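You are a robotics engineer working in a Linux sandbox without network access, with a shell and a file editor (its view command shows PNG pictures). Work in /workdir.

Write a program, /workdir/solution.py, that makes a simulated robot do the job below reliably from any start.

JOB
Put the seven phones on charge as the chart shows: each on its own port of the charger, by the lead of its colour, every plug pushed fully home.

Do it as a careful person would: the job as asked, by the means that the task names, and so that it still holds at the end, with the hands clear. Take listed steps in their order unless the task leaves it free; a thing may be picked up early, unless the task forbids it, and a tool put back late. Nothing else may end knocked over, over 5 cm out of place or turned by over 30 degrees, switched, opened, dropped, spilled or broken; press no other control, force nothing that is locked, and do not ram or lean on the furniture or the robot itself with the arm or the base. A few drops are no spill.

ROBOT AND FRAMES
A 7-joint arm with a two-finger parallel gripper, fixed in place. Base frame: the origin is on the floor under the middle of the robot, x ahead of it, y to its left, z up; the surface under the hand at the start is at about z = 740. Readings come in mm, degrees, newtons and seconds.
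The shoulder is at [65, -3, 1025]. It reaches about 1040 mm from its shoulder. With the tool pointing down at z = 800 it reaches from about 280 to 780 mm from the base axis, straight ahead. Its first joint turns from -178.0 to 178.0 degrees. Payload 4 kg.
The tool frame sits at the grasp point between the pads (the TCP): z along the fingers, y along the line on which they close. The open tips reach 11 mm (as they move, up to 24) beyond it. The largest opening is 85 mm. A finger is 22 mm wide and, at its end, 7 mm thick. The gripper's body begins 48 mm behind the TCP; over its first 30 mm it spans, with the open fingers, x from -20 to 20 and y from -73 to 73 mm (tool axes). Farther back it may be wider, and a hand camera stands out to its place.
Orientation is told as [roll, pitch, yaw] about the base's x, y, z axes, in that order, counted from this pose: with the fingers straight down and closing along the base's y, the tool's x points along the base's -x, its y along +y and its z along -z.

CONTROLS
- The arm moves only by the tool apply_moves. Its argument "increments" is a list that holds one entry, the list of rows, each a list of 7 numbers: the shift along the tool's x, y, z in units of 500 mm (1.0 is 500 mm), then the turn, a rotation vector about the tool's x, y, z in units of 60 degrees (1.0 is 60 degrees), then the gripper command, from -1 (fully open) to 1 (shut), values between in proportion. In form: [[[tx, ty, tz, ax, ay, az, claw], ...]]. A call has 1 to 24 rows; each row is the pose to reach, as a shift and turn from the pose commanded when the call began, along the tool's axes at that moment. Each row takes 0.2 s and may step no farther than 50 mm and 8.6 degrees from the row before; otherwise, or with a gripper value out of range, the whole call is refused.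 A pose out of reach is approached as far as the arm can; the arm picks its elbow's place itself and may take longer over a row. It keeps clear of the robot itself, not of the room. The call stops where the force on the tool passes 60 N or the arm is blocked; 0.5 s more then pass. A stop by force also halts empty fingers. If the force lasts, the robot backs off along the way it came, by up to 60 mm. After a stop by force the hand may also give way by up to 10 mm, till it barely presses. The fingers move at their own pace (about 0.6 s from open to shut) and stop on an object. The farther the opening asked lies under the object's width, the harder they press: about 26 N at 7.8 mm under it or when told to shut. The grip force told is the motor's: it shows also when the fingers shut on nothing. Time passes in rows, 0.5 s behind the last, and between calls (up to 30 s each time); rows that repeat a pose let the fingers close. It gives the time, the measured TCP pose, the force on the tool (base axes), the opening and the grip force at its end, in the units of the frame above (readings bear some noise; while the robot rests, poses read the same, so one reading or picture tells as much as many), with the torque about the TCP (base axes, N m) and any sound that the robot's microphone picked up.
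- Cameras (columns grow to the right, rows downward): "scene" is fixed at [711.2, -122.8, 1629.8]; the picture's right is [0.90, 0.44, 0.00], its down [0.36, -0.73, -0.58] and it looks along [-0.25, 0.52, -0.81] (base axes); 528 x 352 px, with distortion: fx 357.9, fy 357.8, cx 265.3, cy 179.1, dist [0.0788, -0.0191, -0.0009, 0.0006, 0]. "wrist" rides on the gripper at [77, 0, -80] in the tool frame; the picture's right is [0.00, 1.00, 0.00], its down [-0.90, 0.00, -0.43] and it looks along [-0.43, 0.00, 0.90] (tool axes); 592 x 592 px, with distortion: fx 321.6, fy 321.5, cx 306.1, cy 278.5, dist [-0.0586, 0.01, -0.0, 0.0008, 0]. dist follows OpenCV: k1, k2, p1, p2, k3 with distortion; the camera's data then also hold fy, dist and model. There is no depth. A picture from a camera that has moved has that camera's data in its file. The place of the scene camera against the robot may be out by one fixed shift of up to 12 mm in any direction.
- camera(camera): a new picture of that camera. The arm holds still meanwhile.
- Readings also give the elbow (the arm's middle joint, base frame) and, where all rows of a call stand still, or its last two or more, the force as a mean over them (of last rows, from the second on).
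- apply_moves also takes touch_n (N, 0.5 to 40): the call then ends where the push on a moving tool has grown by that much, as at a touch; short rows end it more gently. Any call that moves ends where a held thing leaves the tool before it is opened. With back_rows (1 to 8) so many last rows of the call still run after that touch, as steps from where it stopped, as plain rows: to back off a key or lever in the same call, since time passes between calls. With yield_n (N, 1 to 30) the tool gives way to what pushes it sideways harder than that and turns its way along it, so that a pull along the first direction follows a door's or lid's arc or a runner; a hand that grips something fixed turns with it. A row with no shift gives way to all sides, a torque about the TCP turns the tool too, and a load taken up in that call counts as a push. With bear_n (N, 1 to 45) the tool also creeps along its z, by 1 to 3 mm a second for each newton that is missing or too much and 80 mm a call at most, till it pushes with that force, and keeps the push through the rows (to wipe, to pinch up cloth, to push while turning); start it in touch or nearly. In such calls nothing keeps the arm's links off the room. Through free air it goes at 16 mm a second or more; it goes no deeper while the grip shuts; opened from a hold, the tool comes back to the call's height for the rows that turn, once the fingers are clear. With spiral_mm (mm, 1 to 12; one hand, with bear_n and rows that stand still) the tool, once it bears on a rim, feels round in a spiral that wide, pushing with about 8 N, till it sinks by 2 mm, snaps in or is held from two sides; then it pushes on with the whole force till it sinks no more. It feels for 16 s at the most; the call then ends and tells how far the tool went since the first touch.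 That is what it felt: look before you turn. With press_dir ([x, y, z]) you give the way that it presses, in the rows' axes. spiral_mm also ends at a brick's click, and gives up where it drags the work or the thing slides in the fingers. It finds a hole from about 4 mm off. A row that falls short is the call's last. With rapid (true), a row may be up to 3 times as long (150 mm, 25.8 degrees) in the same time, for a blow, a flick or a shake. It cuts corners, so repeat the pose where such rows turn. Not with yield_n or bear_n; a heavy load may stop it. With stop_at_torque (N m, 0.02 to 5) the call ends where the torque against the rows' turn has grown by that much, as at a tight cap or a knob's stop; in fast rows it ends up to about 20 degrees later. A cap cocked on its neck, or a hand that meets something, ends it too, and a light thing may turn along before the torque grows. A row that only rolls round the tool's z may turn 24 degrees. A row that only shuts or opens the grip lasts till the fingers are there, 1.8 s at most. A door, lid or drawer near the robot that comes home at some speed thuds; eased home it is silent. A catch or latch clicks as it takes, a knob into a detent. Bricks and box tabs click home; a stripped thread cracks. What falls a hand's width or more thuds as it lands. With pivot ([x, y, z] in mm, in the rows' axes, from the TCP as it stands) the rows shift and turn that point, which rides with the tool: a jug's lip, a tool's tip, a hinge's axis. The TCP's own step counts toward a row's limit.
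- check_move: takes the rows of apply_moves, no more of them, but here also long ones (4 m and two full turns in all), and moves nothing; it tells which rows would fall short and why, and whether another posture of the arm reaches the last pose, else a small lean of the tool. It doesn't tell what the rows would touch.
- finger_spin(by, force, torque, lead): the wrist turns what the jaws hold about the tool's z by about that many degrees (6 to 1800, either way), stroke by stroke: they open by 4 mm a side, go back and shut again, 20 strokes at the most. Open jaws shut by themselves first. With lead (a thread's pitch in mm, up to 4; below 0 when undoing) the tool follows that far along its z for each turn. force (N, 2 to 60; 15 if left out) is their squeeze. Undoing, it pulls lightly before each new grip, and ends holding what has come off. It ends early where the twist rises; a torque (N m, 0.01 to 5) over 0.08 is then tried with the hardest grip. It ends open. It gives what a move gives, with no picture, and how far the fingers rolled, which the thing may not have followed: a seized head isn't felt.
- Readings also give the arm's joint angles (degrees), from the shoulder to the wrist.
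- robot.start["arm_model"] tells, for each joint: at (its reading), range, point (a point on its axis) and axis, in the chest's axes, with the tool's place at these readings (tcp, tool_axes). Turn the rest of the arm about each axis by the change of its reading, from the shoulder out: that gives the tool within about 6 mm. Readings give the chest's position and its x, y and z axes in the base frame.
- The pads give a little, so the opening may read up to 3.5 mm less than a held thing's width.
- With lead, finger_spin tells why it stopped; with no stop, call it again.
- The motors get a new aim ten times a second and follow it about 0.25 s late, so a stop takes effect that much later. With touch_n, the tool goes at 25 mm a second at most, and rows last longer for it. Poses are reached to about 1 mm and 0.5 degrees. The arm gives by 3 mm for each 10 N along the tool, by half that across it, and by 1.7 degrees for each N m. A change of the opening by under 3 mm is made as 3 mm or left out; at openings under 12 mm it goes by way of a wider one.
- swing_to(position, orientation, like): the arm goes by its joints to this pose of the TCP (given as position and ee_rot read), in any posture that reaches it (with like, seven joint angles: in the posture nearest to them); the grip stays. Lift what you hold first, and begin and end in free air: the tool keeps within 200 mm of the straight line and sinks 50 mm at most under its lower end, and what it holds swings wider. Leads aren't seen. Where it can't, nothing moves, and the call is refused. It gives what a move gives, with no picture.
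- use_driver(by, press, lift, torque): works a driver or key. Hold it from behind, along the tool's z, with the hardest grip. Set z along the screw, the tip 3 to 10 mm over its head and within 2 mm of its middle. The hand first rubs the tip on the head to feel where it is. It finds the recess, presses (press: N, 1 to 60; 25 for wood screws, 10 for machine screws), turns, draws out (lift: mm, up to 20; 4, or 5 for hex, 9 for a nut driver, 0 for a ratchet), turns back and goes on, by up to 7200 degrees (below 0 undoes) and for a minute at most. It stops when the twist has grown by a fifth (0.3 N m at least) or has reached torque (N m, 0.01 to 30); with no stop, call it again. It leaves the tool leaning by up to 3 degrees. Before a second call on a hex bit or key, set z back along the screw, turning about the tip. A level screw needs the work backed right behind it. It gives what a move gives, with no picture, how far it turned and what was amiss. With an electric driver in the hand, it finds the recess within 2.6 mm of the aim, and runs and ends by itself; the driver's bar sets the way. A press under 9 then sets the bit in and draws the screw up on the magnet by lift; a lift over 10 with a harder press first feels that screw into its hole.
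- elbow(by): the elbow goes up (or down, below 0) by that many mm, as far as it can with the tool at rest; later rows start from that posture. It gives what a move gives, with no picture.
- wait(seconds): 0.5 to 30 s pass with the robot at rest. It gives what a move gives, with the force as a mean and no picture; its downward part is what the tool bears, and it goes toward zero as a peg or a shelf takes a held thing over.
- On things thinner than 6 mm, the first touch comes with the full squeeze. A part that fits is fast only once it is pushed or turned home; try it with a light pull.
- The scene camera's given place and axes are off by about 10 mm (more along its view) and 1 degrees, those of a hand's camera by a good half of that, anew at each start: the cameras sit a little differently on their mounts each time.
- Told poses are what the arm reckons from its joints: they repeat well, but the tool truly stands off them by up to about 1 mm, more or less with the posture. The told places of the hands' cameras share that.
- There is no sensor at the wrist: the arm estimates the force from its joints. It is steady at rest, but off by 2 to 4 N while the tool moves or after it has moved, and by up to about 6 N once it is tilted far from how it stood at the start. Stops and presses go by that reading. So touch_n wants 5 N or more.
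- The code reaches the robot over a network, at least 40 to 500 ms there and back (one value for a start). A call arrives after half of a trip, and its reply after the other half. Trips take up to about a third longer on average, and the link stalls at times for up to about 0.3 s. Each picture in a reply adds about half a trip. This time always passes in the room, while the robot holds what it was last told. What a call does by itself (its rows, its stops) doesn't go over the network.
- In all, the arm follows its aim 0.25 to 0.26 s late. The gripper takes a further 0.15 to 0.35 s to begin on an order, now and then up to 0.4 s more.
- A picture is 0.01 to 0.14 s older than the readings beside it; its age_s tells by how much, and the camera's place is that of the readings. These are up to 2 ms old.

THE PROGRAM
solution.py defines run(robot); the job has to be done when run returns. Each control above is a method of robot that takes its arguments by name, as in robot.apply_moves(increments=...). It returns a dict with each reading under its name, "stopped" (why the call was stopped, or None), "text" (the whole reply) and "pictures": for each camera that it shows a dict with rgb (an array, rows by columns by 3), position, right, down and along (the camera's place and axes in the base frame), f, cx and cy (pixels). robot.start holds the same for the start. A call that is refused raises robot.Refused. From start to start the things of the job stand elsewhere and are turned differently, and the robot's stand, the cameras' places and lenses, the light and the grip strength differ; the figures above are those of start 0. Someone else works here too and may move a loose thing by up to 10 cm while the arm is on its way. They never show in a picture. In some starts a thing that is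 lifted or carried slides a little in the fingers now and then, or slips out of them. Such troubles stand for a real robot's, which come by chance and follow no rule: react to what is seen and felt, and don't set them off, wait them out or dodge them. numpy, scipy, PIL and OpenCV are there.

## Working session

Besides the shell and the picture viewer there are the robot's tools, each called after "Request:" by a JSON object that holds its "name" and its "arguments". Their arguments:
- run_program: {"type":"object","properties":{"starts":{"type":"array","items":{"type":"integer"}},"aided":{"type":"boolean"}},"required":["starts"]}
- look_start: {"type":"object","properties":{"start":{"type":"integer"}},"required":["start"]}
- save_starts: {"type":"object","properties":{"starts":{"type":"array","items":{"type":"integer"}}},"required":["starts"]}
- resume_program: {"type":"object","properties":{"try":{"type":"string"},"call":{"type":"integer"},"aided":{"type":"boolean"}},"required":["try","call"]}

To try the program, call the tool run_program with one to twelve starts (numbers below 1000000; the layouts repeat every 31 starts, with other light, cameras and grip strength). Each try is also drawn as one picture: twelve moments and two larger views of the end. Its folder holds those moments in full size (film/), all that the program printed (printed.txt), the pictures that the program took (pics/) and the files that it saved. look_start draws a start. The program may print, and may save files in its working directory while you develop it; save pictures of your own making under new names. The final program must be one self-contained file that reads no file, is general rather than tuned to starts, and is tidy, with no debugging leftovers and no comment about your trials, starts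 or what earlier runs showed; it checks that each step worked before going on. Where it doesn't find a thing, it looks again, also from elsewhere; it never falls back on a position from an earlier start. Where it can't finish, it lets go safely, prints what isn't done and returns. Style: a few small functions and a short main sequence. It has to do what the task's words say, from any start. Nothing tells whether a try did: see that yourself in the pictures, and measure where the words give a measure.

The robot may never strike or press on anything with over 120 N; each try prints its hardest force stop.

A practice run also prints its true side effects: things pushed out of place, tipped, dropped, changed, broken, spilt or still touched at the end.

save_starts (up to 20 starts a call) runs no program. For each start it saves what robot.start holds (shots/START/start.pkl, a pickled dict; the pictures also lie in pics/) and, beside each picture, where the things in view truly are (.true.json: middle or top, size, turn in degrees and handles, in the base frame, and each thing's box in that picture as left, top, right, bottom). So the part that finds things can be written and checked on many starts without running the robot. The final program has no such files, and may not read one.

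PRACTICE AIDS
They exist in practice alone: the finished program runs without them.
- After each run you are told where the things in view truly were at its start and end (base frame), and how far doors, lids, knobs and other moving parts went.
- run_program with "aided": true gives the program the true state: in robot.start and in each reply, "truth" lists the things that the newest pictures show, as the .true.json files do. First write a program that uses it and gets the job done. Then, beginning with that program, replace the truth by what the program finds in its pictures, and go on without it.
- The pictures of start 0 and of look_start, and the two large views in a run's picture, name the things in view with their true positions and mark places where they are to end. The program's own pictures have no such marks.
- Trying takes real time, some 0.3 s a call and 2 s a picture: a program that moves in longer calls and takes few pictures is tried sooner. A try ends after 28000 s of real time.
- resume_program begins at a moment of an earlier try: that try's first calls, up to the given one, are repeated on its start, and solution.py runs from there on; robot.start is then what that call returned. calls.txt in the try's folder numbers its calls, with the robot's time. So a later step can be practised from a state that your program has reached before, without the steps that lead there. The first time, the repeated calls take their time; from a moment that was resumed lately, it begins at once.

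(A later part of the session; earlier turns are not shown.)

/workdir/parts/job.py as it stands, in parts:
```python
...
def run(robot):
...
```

```bash
cd /workdir && cat parts/calib.py parts/dev.py; cat build.sh mkexp.sh; cat lib.py; cat mv.py; cat ls.py; cat tl.py
```

```text
def feature_tracks(views):
    """Features seen in three or more views, as arrays: track number, view number, ray in the camera's axes."""
    sift, found, owner = cv2.SIFT_create(1500, contrastThreshold=0.02, enable_precise_upscale=True), [], {}
    for view in views:
        grey = (255 * (view.rgb.mean(2) / 255) ** 0.6).astype(np.uint8)
        keys, marks = sift.detectAndCompute(grey, None)
        found.append((view.rays([k.pt for k in keys]), np.sqrt(marks / marks.sum(1, keepdims=True))))

    def root(node):
        while owner.setdefault(node, node) != node:
            node = owner[node]
        return node

    for i, j in itertools.combinations(range(len(views)), 2):
        for m, second in cv2.BFMatcher().knnMatch(found[i][1], found[j][1], k=2):
            a, b = found[i][0][m.queryIdx], found[j][0][m.trainIdx]
            if m.distance < 0.75 * second.distance and np.linalg.norm(a - b) > 0.01:
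                normal = np.cross(views[i].axes @ a, views[j].axes @ b)
                if abs(normal @ (views[i].at - views[j].at)) < 12 * np.linalg.norm(normal):
                    owner[root((i, *a))] = root((j, *b))
    groups = {}
    for node in list(owner):
        groups.setdefault(root(node), []).append(node)
    groups = [g for g in groups.values() if len({node[0] for node in g}) == len(g) >= 3]
    table = np.array([(k, *node) for k, g in enumerate(groups) for node in g]).reshape(-1, 5)
    return table[:, 0].astype(int), table[:, 1].astype(int), table[:, 2:]


def feature_misses(views, tracks, mount):
    """How far (pixels) each ray passes by the point where its track's rays meet, and that point's distance."""
    track, seen, ray = tracks
    for view in views:
        view.remount(mount)
    at = np.array([view.at for view in views])[seen]
    way = np.einsum("nij,nj->ni", np.array([view.axes for view in views])[seen], ray)
    across = np.eye(3) - way[:, :, None] * way[:, None, :]
    left, right = np.zeros((track.max() + 1, 3, 3)), np.zeros((track.max() + 1, 3, 1))
    np.add.at(left, track, across)
    np.add.at(right, track, across @ at[:, :, None])
    towards = np.linalg.solve(left + 1e-9 * np.eye(3), right)[track, :, 0] - at
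    distance = np.linalg.norm(towards, axis=1)
    return (towards / distance[:, None] - way) * views[0].lens[0, 0], distance


def agree(views, tracks, mount, free, limits):
    """Changes the mount along the free directions till the views agree on their features."""
    for limit in np.repeat(limits, 2):
        miss, distance = feature_misses(views, tracks, mount)
        size = np.linalg.norm(miss, axis=1)
        good = ~np.isin(tracks[0], tracks[0][(size > limit) | (distance < 100) | (distance > 700)])
        slope = np.array([(feature_misses(views, tracks, mount + 1e-4 * d)[0] - miss).ravel() / 1e-4 for d in free])
        weighted = slope * np.repeat(good / (1 + (3 * size / limit) ** 2), 3)
        mount = mount - np.linalg.solve(weighted @ slope.T + 1e-3 * np.eye(len(free)), weighted @ miss.ravel()) @ free
    return mount, good.sum()


def finger_shift(views, mount):
    """The camera's shift that puts the outline of the open pads on their picture."""
    edges = [(11, 44, z, 0, 1, 0) for z in range(-20, 5, 2)] + [(11, 49.1, z, 0, -1, 0) for z in range(-22, -8)]
    edges += [(x, 42.5, 9.9, 0, 0, 1) for x in range(-5, 7)] + [(-10.8, 42.5, z, -1, 0, 0) for z in range(-20, 3, 2)]
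    edges = np.vstack([edges, np.array(edges) * [1, -1, 1, 1, -1, 1]])
    grey = np.percentile([view.rgb.mean(2) for view in views], 75, axis=0).astype(np.float32)
    view, shift = views[0], np.zeros(3)
    view.remount(mount)
    for span, gap in ((6, 0.8), (1.2, 0.4), (0.4, 0.4)):
        shifts = lattice(shift, [span] * 3, [span / 8] * 3)
        light, dark = (view.sample(grey, view.hand + (edges[:, :3] + side * edges[:, 3:] - shifts[:, None]) @ view.hand_axes.T)
                       for side in (gap, -gap))
        shift = shifts[(light - dark).sum(1).argmax()]
    return shift


def fit_mount(views):
    """Shift and turn of the hand camera on its mount, and the number of features that bear it out."""
    tracks = feature_tracks(views)
    mount, _ = agree(views, tracks, np.zeros(6), np.eye(6), [12, 6, 3, 2, 1.2])
    for _ in range(2):
        mount[:3] += finger_shift(views, mount)
        mount, support = agree(views, tracks, mount, np.eye(6)[3:], [4, 2, 1.2])
    for view in views:
        view.remount(mount)
    return mount, support


def rim_marks(width, height):
    """Points (y, z, lightness) on a port's light rim, inside it and around it."""
    angle = np.radians(np.arange(0, 360, 15))
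    ring = np.c_[np.cos(angle), np.sin(angle)]
    if width > height:
        ring /= np.abs(ring).max(1, keepdims=True)
    return np.vstack([np.c_[ring * (np.array([width, height]) / 2 + out), np.full(len(ring), light)]
                      for out, light in ((0, 1), (-1.3, -0.7), (1.3, -0.3))])


def fit_charger(views, pose):
    """The charger's pose from the digits and port rims on its face, and how well the rims match."""
    digits = [(0, y + a, 54.5 + b, 1) for y in PORT_Y for a in (-1.5, 1.5) for b in (-3, 0, 3)]
    digits += [(0, y + a, z, -1) for y in PORT_Y for a, z in ((-11, 54), (11, 54), (-11, 45), (11, 45), (0, 65), (0, 28))]
    rims = [(0, y + a, PORT_Z + b, light) for y in PORT_Y for a, b, light in rim_marks(14, 6.7)]
    for marks, blur, span, step in ((digits, 2.5, (36, 40, 8), (3, 2.5, 2)), (digits, 2, (4, 4, 2), (0.5, 0.5, 0.5)),
                                    (rims, 0.7, (2, 2, 1), (0.4, 0.4, 0.25)), (rims, 0.7, (0.4, 0.4, 0.3), (0.1, 0.1, 0.1))):
        marks, poses = np.array(marks), lattice(pose, span, step)
        points = place(poses, marks)
        scores = np.mean([likeness(view.sample(view.shade(blur), points), marks[:, 3]) for view in views], 0)
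        pose = poses[scores.argmax()]
    return pose, scores.max()


import pickle as _pk, time as _tm
LIMIT=900
class _Stop(Exception): pass
class _Spy:
    def __init__(s, robot):
        s.r=robot; s.start=robot.start; s.Refused=robot.Refused; s.last=robot.start; s.n=0; s.k=0; s.tag=''
    def apply_moves(s, **kw):
        if s.n>LIMIT: raise _Stop()
        r=s.r.apply_moves(**kw); s.last=r; s.n+=1
        skip=('t:','position','ee_rot','wrist_','grip','joint','elbow','chest')
        ex=[l for l in r['text'].split('\n') if l.strip() and not l.startswith(skip)]
        open('moves.txt','a').write(f"{s.n} t{r['t']} n{len(kw['increments'][0])} {r['position']} {r['ee_rot']} F{r['wrist_force']} T{r['wrist_torque']} w{r['gripper_width']} g{r['grip_force']} J{r['joint angles']} {ex} { {k:v for k,v in kw.items() if k!='increments'} }\n")
        return r
    def camera(s, camera):
        r=s.r.camera(camera=camera); s.n+=1
        import inspect
        tag='/'.join(f.function for f in inspect.stack()[1:5][::-1] if f.function not in ('look','run','_run'))
        p=dict(r['pictures'][camera]); p['rgb']=cv2.imencode('.png',p['rgb'])[1].tobytes()
        _pk.dump(dict(k=s.k,call=s.n,tag=tag,pic=p,last={k:v for k,v in s.last.items() if k not in('pictures','arm_model')},truth=r.get('truth'),note=dict(_NOTE)),open('views.pkl','ab'))
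        open('moves.txt','a').write(f"{s.n} PIC {s.k} {tag}\n"); s.k+=1
        return r
    def __getattr__(s, name):
        f=getattr(s.r,name)
        def g(**kw):
            r=f(**kw); s.n+=1; open('moves.txt','a').write(f"{s.n} {name} {r['text'][:400]!r}\n"); return r
        return g
_NOTE={}
_run=run
def run(robot):
    np.set_printoptions(precision=2,suppress=True,linewidth=200)
    try: _run(_Spy(robot))
    except _Stop: print('call limit')
def log(*a): open("log.txt","a").write(" ".join(map(str,a))+"\n"); open('moves.txt','a').write('# '+' '.join(map(str,a))+'\n')
cat parts/base.py parts/calib.py parts/plugs.py parts/job.py parts/dev.py > solution.py && python -c "import solution"
#!/bin/sh
# sh mkexp.sh exp/file.py 12:12  -> solution.py with station/mount of that run
python - "$2" > /tmp/consts.py <<'P'
import sys
from uv import *
n=views(rundir(sys.argv[1]))[-1]['note']
print(f"STATION=np.array({n['station'].tolist()});MOUNT=np.array({n['mount'].tolist()})")
P
cat parts/base.py parts/calib.py parts/plugs.py parts/job.py /tmp/consts.py $1 parts/dev.py > solution.py
import glob,pickle,json,types,sys
exec(''.join(open(f'/workdir/parts/{f}.py').read() for f in ('base','calib','plugs','job')))
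from uv import *
_NOTE={}
def log(*a): pass
np.set_printoptions(precision=2,suppress=True,linewidth=200)
_C={}
def load(r):
    if r not in _C:
        VV=views(rundir(r)); n=VV[-1]['note']; _C[r]=(VV,n['station'],n['mount'])
    return _C[r]
def view(r,k):
    VV,st,m=load(r); return View(VV[k]['pic'],m),st
import sys
from uv import *
# python mv.py "12:10=[1,2] 12:12=[3]" "kw"
ims=[];kw=eval('dict(%s)'%(sys.argv[2] if len(sys.argv)>2 else 'S=0.66')); cols=kw.pop('cols',4)
for part in sys.argv[1].split():
    r,ids=part.split('='); V=views(rundir(r))
    ims+=[show(V[i],label=f"{r} P{i}",**kw) for i in eval(ids) if i<len(V)]
tile(ims,cols)
import sys,re
from uv import rundir
# compact log: one line per attempt, with picture numbers
L=open(rundir(sys.argv[1])+'/moves.txt').read().split('\n'); out=[];cur=''
a,b=(int(sys.argv[2]),int(sys.argv[3])) if len(sys.argv)>3 else (0,10**6)
short=lambda s:re.sub(r'\s+',' ',re.sub(r'(\.\d)\d+',r'\1',s)).replace('[ ','[').replace(' ]',']')
n=0
for l in L:
    m=re.match(r'(\d+) PIC (\d+) (.*)',l)
    if m: n=int(m[1]); cur+=f' P{m[2]}'; continue
    m=re.match(r'(\d+) t',l)
    if m:
        n=int(m[1])
        if 'out of reach' in l: cur+=' !reach'
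        if 'thud' in l: cur+=' !thud'
        if 'left' in l or 'slip' in l: cur+=' !slip'
        continue
    if not l.startswith('#'): continue
    l=l[2:]; w=l.split()
    if not w: continue
    if w[0]=='bring': out.append((n,cur)); cur=f'{n} {w[1]} {w[2]} {dict(press="PRESS").get(w[3],"plug" if w[3]=="True" else "park")} '+short(' '.join(w[4:])).replace('. ',' ').replace('.]',']')
    elif w[0]=='seen':
        f=re.findall(r"\('(\w+)', array\(\[\s*(\S+?)\s*,\s*(\S+?)\s*\]\), (\S+), (\S+), (\S+)\)",l)
        cur+=' {'+w[1][:2]+' '+';'.join(f'{k[0]} {float(x):.0f},{float(y):.0f},{yaw} {s}' for k,x,y,yaw,s,wd in f[:3])+'}'
    elif w[0]=='way':
        v=re.findall(r'-?\d+\.\d*',l)
        if float(v[0]) or float(v[1]) or float(v[-2])>0.03: cur+=f' way({float(v[0]):.0f},{float(v[1]):.0f} {v[-2]}>{v[-1]})'
    elif w[0]=='tilt':
        v=list(map(float,re.findall(r'-?\d+\.?\d*',l)))
        if not(-7<v[4]<4 and v[3]<3.5 and v[5]>.8): cur+=f' tilt({v[4]:.0f} z{v[3]} {v[5]})'
    elif w[0]=='lower':
        v=list(map(float,re.findall(r'-?\d+\.?\d*',l)))
        if v[0] or v[3]>=2: cur+=f' low({v[0]:.0f}:{v[3]:.1f})'
    elif w[0]=='down':
        v=list(map(float,re.findall(r'-?\d+\.\d*',l)))
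        if max(map(abs,v[:3]))>1.5: cur+=f' DOWN{v[:3]}'
    elif w[0]=='shut': cur+=f' w{w[-2]}'
    elif w[0] in('lined','tried','pushed','felt'):
        v=list(map(float,re.findall(r'-?\d+\.\d*',l)))
        if w[0]=='lined':
            if max(abs(v[1]),abs(v[2]-.5))>1: cur+=f' L{v[:3]}'
        else: cur+=f' {w[0][0].upper()}{v[0]:.1f}'+('*' if 'snap' in l else '')+(f'(w{v[6]})' if v[6]<8 else '')
    elif w[0]=='set': cur+=' SET' if w[2]=='True' else ' LOST'
    elif w[0]=='socket':
        if w[1]=='white' and w[2]=='small': out.append((n,cur)); cur=f'{n} CHECK'
        cur+=f' {w[1][:2]}{w[2][0]} {w[3]}/{w[4]}'
    elif w[0] in('coarse','station'): cur+=' '+short(l)
out.append((n,cur))
for n,c in out:
    if a<=n<=b: print(c[:330])
from lib import *
# timeline of lying plugs: python tl.py 14:25 yellow,red [from to]
r=sys.argv[1]; VV,st,m=load(r); a,b=map(int,sys.argv[3:5]) if len(sys.argv)>4 else (0,999)
for c in sys.argv[2].split(','):
    last={}; line=c+':'
    for d in VV[5:]:
        if not a<=d['k']<=b: continue
        v=View(d['pic'],m)
        for p in find_plugs(v,st,c):
            if p.score<.9 or np.linalg.norm(np.cross(p.at-v.at,socket(st,End(c,PHONE_KIND[c]))-v.at))<14*np.linalg.norm(p.at-v.at): continue
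            k=p.end.kind; q=np.r_[local(st,p.at)[:2],wrap(p.yaw-st[2])]
            if k not in last or np.abs(q-last[k][0]).max()>9:
                line+=f" [{k[0]} P{last[k][1] if k in last else ''}-{d['k']} {q[0]:.0f},{q[1]:.0f},{q[2]:.0f}]"; last[k]=[q,0]
            last[k][1]=d['k']
    print(line)
```

```bash
cd /workdir && cat uv.py && ls runs | tail -30 && python ls.py 14:12 | grep -v "P[0-9]* {[^}]*}$" | cut -c1-260 | head -50
```

```text
import pickle,glob,cv2,numpy as np,sys
def views(run):
    out=[]
    with open(run+'/views.pkl','rb') as f:
        while True:
            try: d=pickle.load(f)
            except EOFError: return out
            d['pic']['rgb']=cv2.imdecode(np.frombuffer(d['pic']['rgb'],np.uint8),1); out.append(d)
def rundir(n): return sorted(glob.glob("/workdir/runs/%03d_start%s"%(int(str(n).split(":")[0]),(str(n).split(":")+["*"])[1])))[0]
def tile(ims,cols,out='v/a.png'):
    ims=list(ims)
    while len(ims)%cols: ims.append(ims[0]*0)
    cv2.imwrite(out,np.vstack([np.hstack(ims[r:r+cols]) for r in range(0,len(ims),cols)]))
def show(d,crop=(0,592,0,592),S=1.,g=0.75,label=None):
    im=d['pic']['rgb'][:,:,::-1]
    if im.shape[0]==592: im=cv2.flip(im,-1)[crop[2]:crop[3],crop[0]:crop[1]]
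    im=cv2.resize((255*(im/255.)**g).astype(np.uint8),(int((crop[1]-crop[0])*S),int((crop[3]-crop[2])*S)),interpolation=cv2.INTER_CUBIC if S>1 else cv2.INTER_AREA)
    return cv2.putText(im,label or f"{d['k']} {d['tag'][-28:]}",(4,14),0,0.45,(0,255,255),1)
if __name__=='__main__':
    V=views(rundir(sys.argv[1])); ids=eval(sys.argv[2]) if len(sys.argv)>2 else range(len(V))
    kw=eval('dict(%s)'%(sys.argv[3] if len(sys.argv)>3 else 'S=0.66')); cols=kw.pop('cols',4)
    tile([show(V[i],**kw) for i in ids if i<len(V)],cols)
009_start2
009_start25
010_start0
010_start1
010_start11
010_start12
010_start13
010_start3
010_start4
010_start5
010_start6
010_start7
010_start8
010_start9
011_start0
011_start10
011_start5
012_start10
012_start11
012_start12
012_start2
012_start25
012_start5
013_start12
014_start10
014_start12
014_start13
014_start2
014_start25
014_start5
 P0 coarse [506. 440. 45.] [509. 473. 45.] 0.8 P1 P2 P3 P4 P5 P6 P7 P8 station [498.1 484.3 45.1] 0.4 [-4.0 1.4 8.7 -0.4 0.1 0.2] 396 {gr w -82,-146,6 1.21;r -77,-189,4 1.09} {re w -145,242,33 1.24;s -167,280,33 1.21} {wh s -103,411,33 1.14;w -80,373,34 1.13} 
18 red small plug [78 -10 0] P9 {re s -167,281,31 1.26;w -145,243,32 1.26} P10 w13.7 P11 P2.8*
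40 red wide park [48 0 0] P13 {re w -99,227,3 1.26} P14 low(0:4.0) low(-38:0.2) w16.6 SET
62 yellow round plug [24 0 0] P16 {ye w -85,171,-13 1.21;r -74,214,-20 1.19} P17 w10.7 P18 P3.2*
84 blue small plug [37 0 0] P20 {bl s -112,60,-8 1.23;w -119,16,-8 1.2} P21 way(-5,0 0.038>0.019) w13.7 P22 P-3.5 L[-9.71, -0.26, -0.59] P-2.2 P4.9*
117 blue wide park [0 0 0] P24 {bl w -110,22,-45 1.18} P25 way(-5,8 0.126>0.006) w16.3 SET
135 black small plug [-349 0 0] P26 {bl w -167,-266,-39 1.14;s -179,-296,-33 1.1} P27 way(0,8 0.039>0.019) w13.7 P28 P1.3*
161 black wide park [-354 0 0] P29 {bl } P30 P31 P32 P33 {gr w -83,-148,20 1.19;r -65,-183,23 1.07} {re w -50,218,-45 1.15} {wh s -104,409,39 1.13;w -86,370,38 1.13} {ye w -84,171,-14 1.14} {bl w -86,-244,2 1.0} {or w -36,-6,-13 1.24;s -46,-49,-15 1.22} {bl w 
171 black wide park [-313 0 0] P34 {bl w -86,-244,3 1.2} P35 way(0,-8 0.054>0.025) w16.3 SET
190 green round plug [-292 0 0] P36 {gr w -83,-149,27 1.24;r -70,-189,32 1.17} P37 w11.1 P38 P2.5*
213 green wide park [-288 0 0] P39 {gr w -83,-149,29 1.26} P40 w16.3 SET
230 orange small plug [-330 0 0] P41 {or s -47,-48,-16 1.24;w -37,-6,-14 1.2} P42 w13.7 P43 P1.7*
253 orange wide park [-297 0 0] P45 {or w -34,-8,18 1.18} P46 way(-5,0 0.076>0.017) w16.3 SET
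270 white wide park [83 0 0] P47 {wh w -86,370,38 1.18;s -103,409,38 1.17} P48 way(-5,-4 0.035>0.025) w16.3 SET
292 white small plug [83 -15 0] P49 {wh w -120,351,4 1.19;s -111,406,22 1.13} P50 w13.7 P51 P-3.3 P-2.2 P4.2*
323 blue wide plug [3 0 0] P52 {bl w -95,82,-43 1.18} P53 way(-5,8 0.091>0.012) w16.3 P54 P1.8*
346 yellow wide plug [31 0 0] P55 {ye w -83,170,-17 1.17} P56 w16.3 P57 P1.6*
369 red wide plug [54 0 0] P59 {re s -40,216,5 0.85} P60 tilt(16 z4.0 0.86) way(0,-4 0.17>0.01) w0.0
386 red wide plug [86 0 0] P62 {re w -42,265,41 1.22} P63 w16.3 P64 P-1.8 P-1.5 P-4.4 P-3.2 P-2.5 SET
433 red wide plug [-227 0 0] P66 {re w -133,322,80 1.1} P67 tilt(17 z4.0 1.1) w16.3 P68 P0.2*
465 white wide plug [-7 0 0] P70 {wh w -82,315,-51 1.13} P71 w16.3 P72 P1.6*
488 orange wide plug [-274 0 0] P74 {or w -107,-90,42 1.18} P75 w16.3 P76 P0.8*
514 green wide plug [-282 0 0] P78 {gr w -94,-163,32 1.22} P79 way(0,-4 0.055>0.018) w16.3 P80 P1.1*
539 black wide plug [-338 0 0] P82 {bl w -74,-231,-20 0.92} P83 tilt(-3 z5.0 0.74) way(5,-4 0.162>0.027) w0.0
555 black wide plug [-332 0 0] P85 {bl w -66,-209,-13 1.01} P86 tilt(-5 z4.0 0.77) way(0,12 0.311>0.02) w0.0
571 black wide plug [-333 0 0] P88 {bl s -68,-228,-26 0.77} P89 tilt(9 z2.0 0.66) way(0,-8 0.24>0.015) w0.0
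587 black wide plug [-331 0 0] P91 {bl w -60,-207,-14 0.95} P92 tilt(0 z3.0 0.72) way(5,12 0.27>0.027) w0.0
603 black wide plug [-337 0 0] P94 {bl s -65,-227,-21 0.96} P95 tilt(-1 z6.0 0.7) way(0,-8 0.243>0.024) w0.0 P96 P97 P98 P99 P100
635 black wide plug None P105 P106 P107 P108 P109
653 black wide plug None P114 P115 P116 P117 P118
671 black wide plug None P123 P124 P125 P126 P127
681 CHECK whs 1.0/-0.75 whw 1.13/-0.25 res 1.12/-1.0 rew 1.08/-1.5 yer 0.96/-0.75 yew 1.11/-1.5 bls 1.26/-0.75 blw 1.05/-0.75 ors 1.1/0.5 orw 1.19/-1.25 grr 1.13/-0.0 grw 1.17/-1.0 bls 0.92/0.5 blw 0.0/14.0
```

View /workdir/runs/014_start12/film.png

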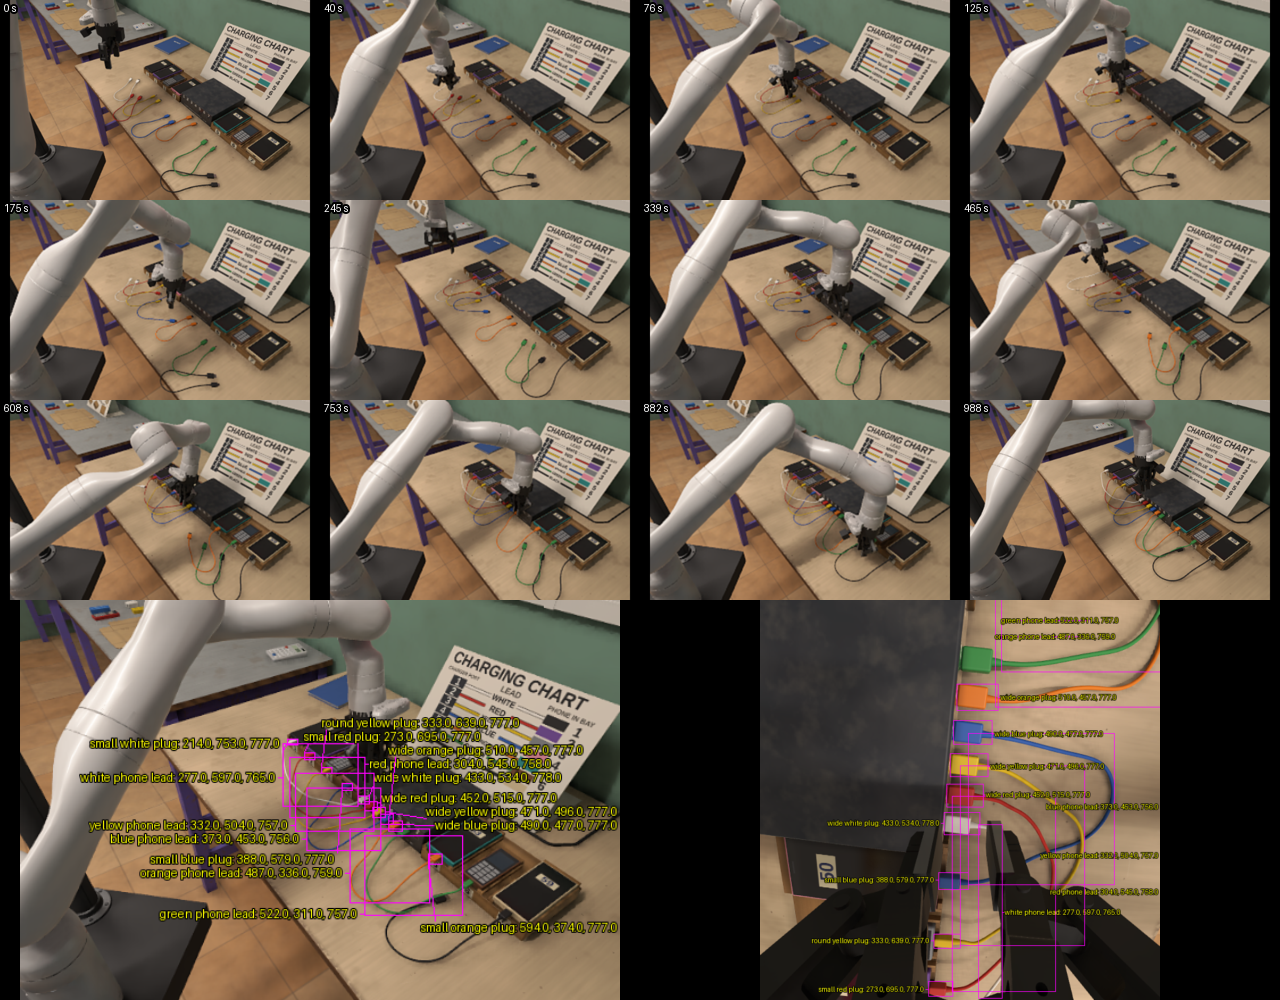

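```bash
cd /workdir && cat > wd.py <<'E'
import sys,re,subprocess
# first sighting of each wide at park and plug stages
for r in sys.argv[1:]:
    L=subprocess.run(['python','ls.py',r],capture_output=True,text=True).stdout.split('\n'); d={}
    for l in L:
        m=re.match(r'\d+ (\w+) wide (park|plug)',l)
        if m:
            f=re.search(r'\{\w\w [^}]*?w (-?\d+,-?\d+,-?\d+)',l)
            d.setdefault(m[1],[]).append(('p' if m[2]=='park' else 'P')+(f[1] if f else '?')+('s' if 'SET' in l else '*' if '*' in l else ''))
    print(r,' | '.join(c[:3]+' '+' '.join(v[:4]) for c,v in d.items()))
E
python wd.py 12:2 12:5 12:10 12:11 12:12 12:25 14:2 14:5 14:10 14:13 14:25; grep -n "def lane" -A8 parts_v2/job.py; grep -n "def resting_place" -A12 parts_v2/job.py
```

```text
12:2 red p-61,213,-1s P-24,251,29 P-24,252,28 P-22,253,34s | yel p-83,129,-26s P-54,181,-3* | blu P-46,-14,-31* | ora P-126,-56,-15s P-57,-28,-17* | bla p-97,-238,26 p-24,259,0 p-24,259,0 p-24,260,0 | gre p-52,-178,0 P-53,-178,0* | whi p-60,431,-25s P-64,344,-15*
12:5 whi p-57,342,-5s P-73,339,-21 P-73,338,-21* | red p-111,204,-50 p-111,204,-48s P-55,266,-5* | yel p-90,96,-43 p-90,95,-43s P-53,182,-3* | blu P-85,-7,-46 P-85,-8,-44s P-49,10,-33 P-49,9,-33* | ora P-118,-71,7* | bla p-62,-277,-20 P-61,-277,-19* P? P? | gre p-47,-162,-23 p-47,-162,-23s P-23,-192,-32 P-24,-193,-32
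12:10 whi p-93,338,-19 P-86,329,-31* | red p-119,230,-52 p-120,230,-52s P-55,264,-5* | yel p-111,134,-53 p-111,133,-53s P-56,184,-5* | ora P-52,-48,-29 P-52,-48,-29* P-30,-260,162 P? | gre p-70,-189,18 P-58,-180,10* | bla p-56,-296,-30s P-29,-260,150 P-30,-259,162 P-30,-260,162 | blu P-22,12,3 P-23,12,5s P-56,-5,6s P-53,-4,9
12:11 whi p-150,278,-60 p-151,277,-59s P-74,338,-21 P-74,339,-20s | yel p-119,134,-46 p-119,134,-45s P-51,181,-17* | ora P-142,-33,-2* | bla p-107,-268,0 P-82,-247,30 P-82,-247,30* | gre p-61,-146,20 p-61,-145,19s P-53,-184,3* | blu P-54,42,-27* | red p-86,269,11 P-50,255,-4 P-51,255,-3*
12:12 red p-100,226,2 p-100,227,1 p-94,225,-2 p-94,225,-2 | yel p-85,170,-2s P-64,176,-19 P-63,181,-25 P-63,182,-25 | bla p-82,371,33 p-87,-245,3s P-33,-251,-19 P-34,-251,-18s | gre p-82,-149,26s P-56,-184,6* | ora P-35,-9,18 P-34,-9,17* | blu P-111,21,-48 P-110,21,-47* | whi p-81,371,33s P-26,358,17s P-59,351,0*
12:25 red p-131,242,-61 p-131,242,-62s P-61,260,-10 P-61,261,-10 | yel p-40,119,16 p-40,119,15s P-25,189,20 P-24,189,20 | blu P-139,-24,-63* | ora P-96,-69,7* | bla p-154,-269,8 P-138,-246,65 P-138,-247,63* | gre p-87,-164,32 p-86,-164,31s P-55,-184,5 P-55,-184,5* | whi p-142,378,-5 p-142,378,-6 p-142,378,-6 p-142,378,-6
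14:2 red p-62,213,-1s P-41,238,30 P? P-22,260,44 | yel p-87,131,-27s P-95,165,-37 P-95,165,-39* | blu p-47,-13,-31s P-97,86,-41 P-98,85,-41* | bla p-97,-238,27 p-96,-238,26s P-101,-252,44 P-101,-252,44* | gre p-52,-178,0 P-52,-178,-1* | ora p-108,-47,46 p-108,-47,46s P-99,-88,42 P-99,-88,42* | whi p-59,431,-25s P-96,332,-36 P-96,332,-35*
14:5 whi p-57,342,-6s P-100,334,-42 P-101,334,-41* | red p-111,204,-48 p-111,204,-48s P-98,250,-41 P-99,250,-40* | yel p-90,97,-43 p-90,96,-43s P-97,168,-40 P-97,168,-40s | blu p-85,-7,-47 p-85,-8,-46s P-98,87,-41 P-98,86,-40* | bla p-61,-277,-18 P-61,-278,-18* | gre p-61,-154,-25s P-60,-188,-16 P-61,-188,-15* | ora p-101,-56,45 p-101,-56,44s P-89,-87,30 P-89,-87,31*
14:10 whi p-94,338,-20 P-87,331,-31* | red p-120,232,-51 p-120,231,-52s P-98,250,-39 P-98,250,-40* | yel p-114,135,-48 p-114,135,-48s P-98,166,-39 P-98,167,-40* | blu p-42,25,1 p-41,25,1s P-82,102,49 P-83,104,46* | gre p-70,-190,18 P-52,-178,5 P-52,-177,6* P-98,-16,62 | bla p-55,-296,-29s P-62,-202,4 P-63,-202,5s P-100,-255,28 | ora p-18,-63,-46 p? P? P-19,-68,-30
14:13 red p-144,212,13 p-144,212,13s P-42,206,28 P-43,208,16 | yel p-72,156,-36 p-72,156,-36s P-85,161,-40 P-85,160,-39* | blu p-46,16,19s P-58,73,36 P-59,74,32* | bla p-103,-224,16 p-102,-224,14s P-79,-230,-26 P-79,-232,-20 | gre p-78,-148,26s P-92,-162,29* | ora p-46,13,2 p-46,14,2s P-81,-118,-36* | whi p-68,360,-1 P-68,360,1*
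14:25 red p-130,242,-61 p-130,243,-60s P-92,242,-38 P-92,242,-37* | yel p-39,118,15 p-39,119,14s P-51,214,15 P-50,214,13* | blu p-138,-25,-65s P-82,80,-26 P-82,80,-26* | bla p-153,-268,8 P-137,-245,65 P-138,-244,64* | gre p-86,-165,32 p-86,-165,31s P-98,-169,40 P-98,-169,39* | ora p-87,-65,35 p-87,-64,34s P-99,-87,43 P-99,-87,43* | whi p-142,380,-7s P-127,308,-56 P-128,308,-55*
115:def lane(end):
116-    """The y of the plug's own strip of the table, over which no other lead hangs before the plug's turn."""
117-    k = COLOURS.index(end.colour)
118-    if end.kind != "wide":
119-        return BAY_Y[k]
120-    return BAY_Y[k] - 41 * np.sign(BAY_Y[k]) if abs(BAY_Y[k]) > 150 else PORT_Y[k]
121-
122-
123-def tips(at, angles):
167:def resting_place(job, plug):
168-    """The place in the plug's lane nearest to the station from which it can be plugged in."""
169-    for x in range(-60, -200, -10):
170-        if plugging_grip(job, plug._replace(at=spot(job.station, x + 10, lane(plug.end), 4.5), yaw=job.station[2])):
171-            break
172-    return spot(job.station, x, lane(plug.end), 4.5)
173-
174-
175-def moving_grip(job, plug):
176-    ways = itertools.product((0, 15, -15, 30, -30, 180), (0, -10, -20, -25, -30, -35), (0, 8, -8))
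177-    ways = sorted(ways, key=lambda way: min(abs(way[0]), 40) + abs(way[1]) + 3 * abs(way[2]))
178-    return plan_grip(job, plug, resting_place(job, plug) + 40 * UP, ways)
179-
```

```bash
cd /workdir && for r in 14:2 14:10 14:13; do echo $r; python ls.py $r 300 700 | grep -E "^[0-9]+ (red|orange|black) wide" | cut -c1-200 | head -7; done; python mv.py "14:12=[82,83,59,60]" "S=0.66,cols=4"
```

```text
14:2
364 red wide plug [45 0 0] P58 {re w -41,238,30 1.01}
366 red wide plug [75 0 0] P59 {re s -43,241,24 0.96} P60 low(0:5.2) low(-38:-0.2) DOWN[-2.04, -4.04, -0.55]
381 red wide plug [69 0 0] P61 {re w -22,260,44 1.08}
383 red wide plug [59 -10 0] P62 {re w -21,260,45 1.07} P63 tilt(-1 z4.0 0.96) way(-20,0 0.316>0.014) low(0:4.8) low(-38:-0.4) DOWN[-13.11, -16.73, -1.92]
399 red wide plug [60 -25 0] P64 {re w -20,265,49 1.0} P65 tilt(-2 z4.0 0.91) way(-20,-20 0.421>0.013) w19.6
413 red wide plug [64 -35 -8] P66 {re w -19,270,50 0.9} P67 tilt(-2 z4.0 0.82) way(-20,28 0.378>0.016) w19.6
429 red wide plug None
14:10
304 red wide plug [-0.1 0 0] P54 {re w -98,250,-39 1.25}
306 red wide plug [-39 0 0] P55 {re w -98,250,-40 1.25} P56 w16.5 P57 P0.1*
352 orange wide plug None
375 black wide plug [-20 0 0] P65 {bl w -62,-202,4 1.14}
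377 black wide plug [4 0 0] P66 {bl w -63,-202,5 1.14} P67 way(-5,12 0.068>0.025) w16.8 P68 P-7.0 P-7.2 P-9.7 P-5.7 P-4.3 SET
426 black wide plug [-0.1 0 0] P69 {bl w -100,-255,28 1.19}
428 black wide plug [-332 0 0] P70 {bl w -100,-254,26 1.06} P71 way(0,-8 0.037>0.019) w16.5 P72 P1.3* P73 P74 P75 P76 P77
14:13
361 red wide plug [44.9 0 0] P56 {re } P57 P58 P59 P60 {re w -42,206,28 1.09} {wh w -67,359,0 1.18} {or w -81,-120,-25 1.2} {bl w -77,-238,33 0.82} {gr w -92,-161,30 1.27}
371 red wide plug [73 0 0] P61 {re w -43,208,16 1.0} P62 tilt(8 z4.5 0.95) way(-20,8 0.398>0.008) w0.0
385 red wide plug [61 0 0] P63 {re w -24,213,34 1.04}
387 red wide plug [64 -10 0] P64 {re w -23,212,34 0.99} P65 tilt(4 z3.5 0.92) way(-25,8 0.62>0.015) !slip w0.0
401 red wide plug [64 -10 0] P66 {re w -21,231,49 0.99}
403 red wide plug [64 -25 -8] P67 {re w -21,231,52 0.92} P68
407 red wide plug None
```

View /workdir/v/a.png

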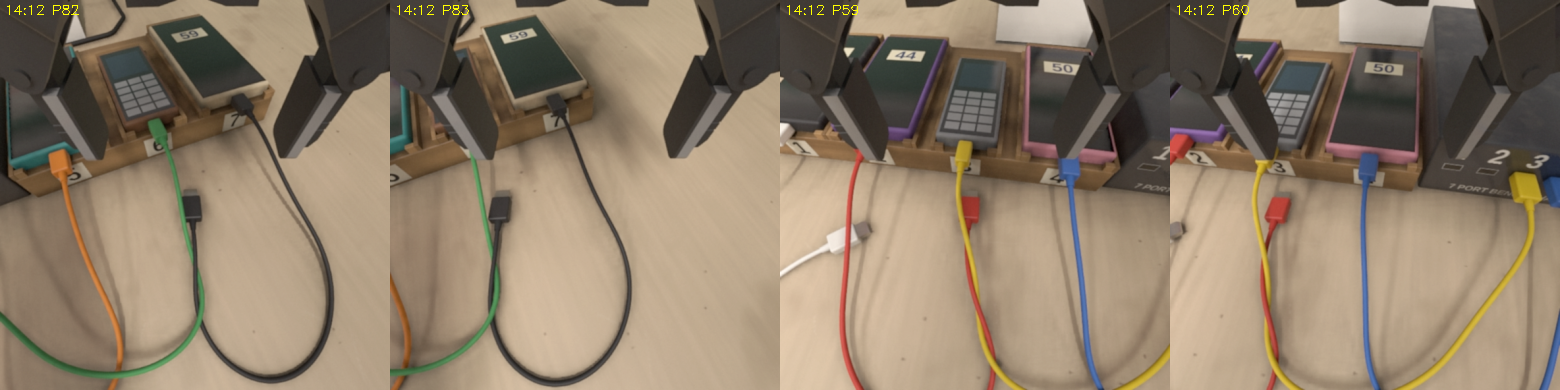

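```bash
cd /workdir && python mv.py "14:10=[66,68,72] 14:12=[62,64,68]" "S=0.85,cols=3"
```

```text
(no output)
```

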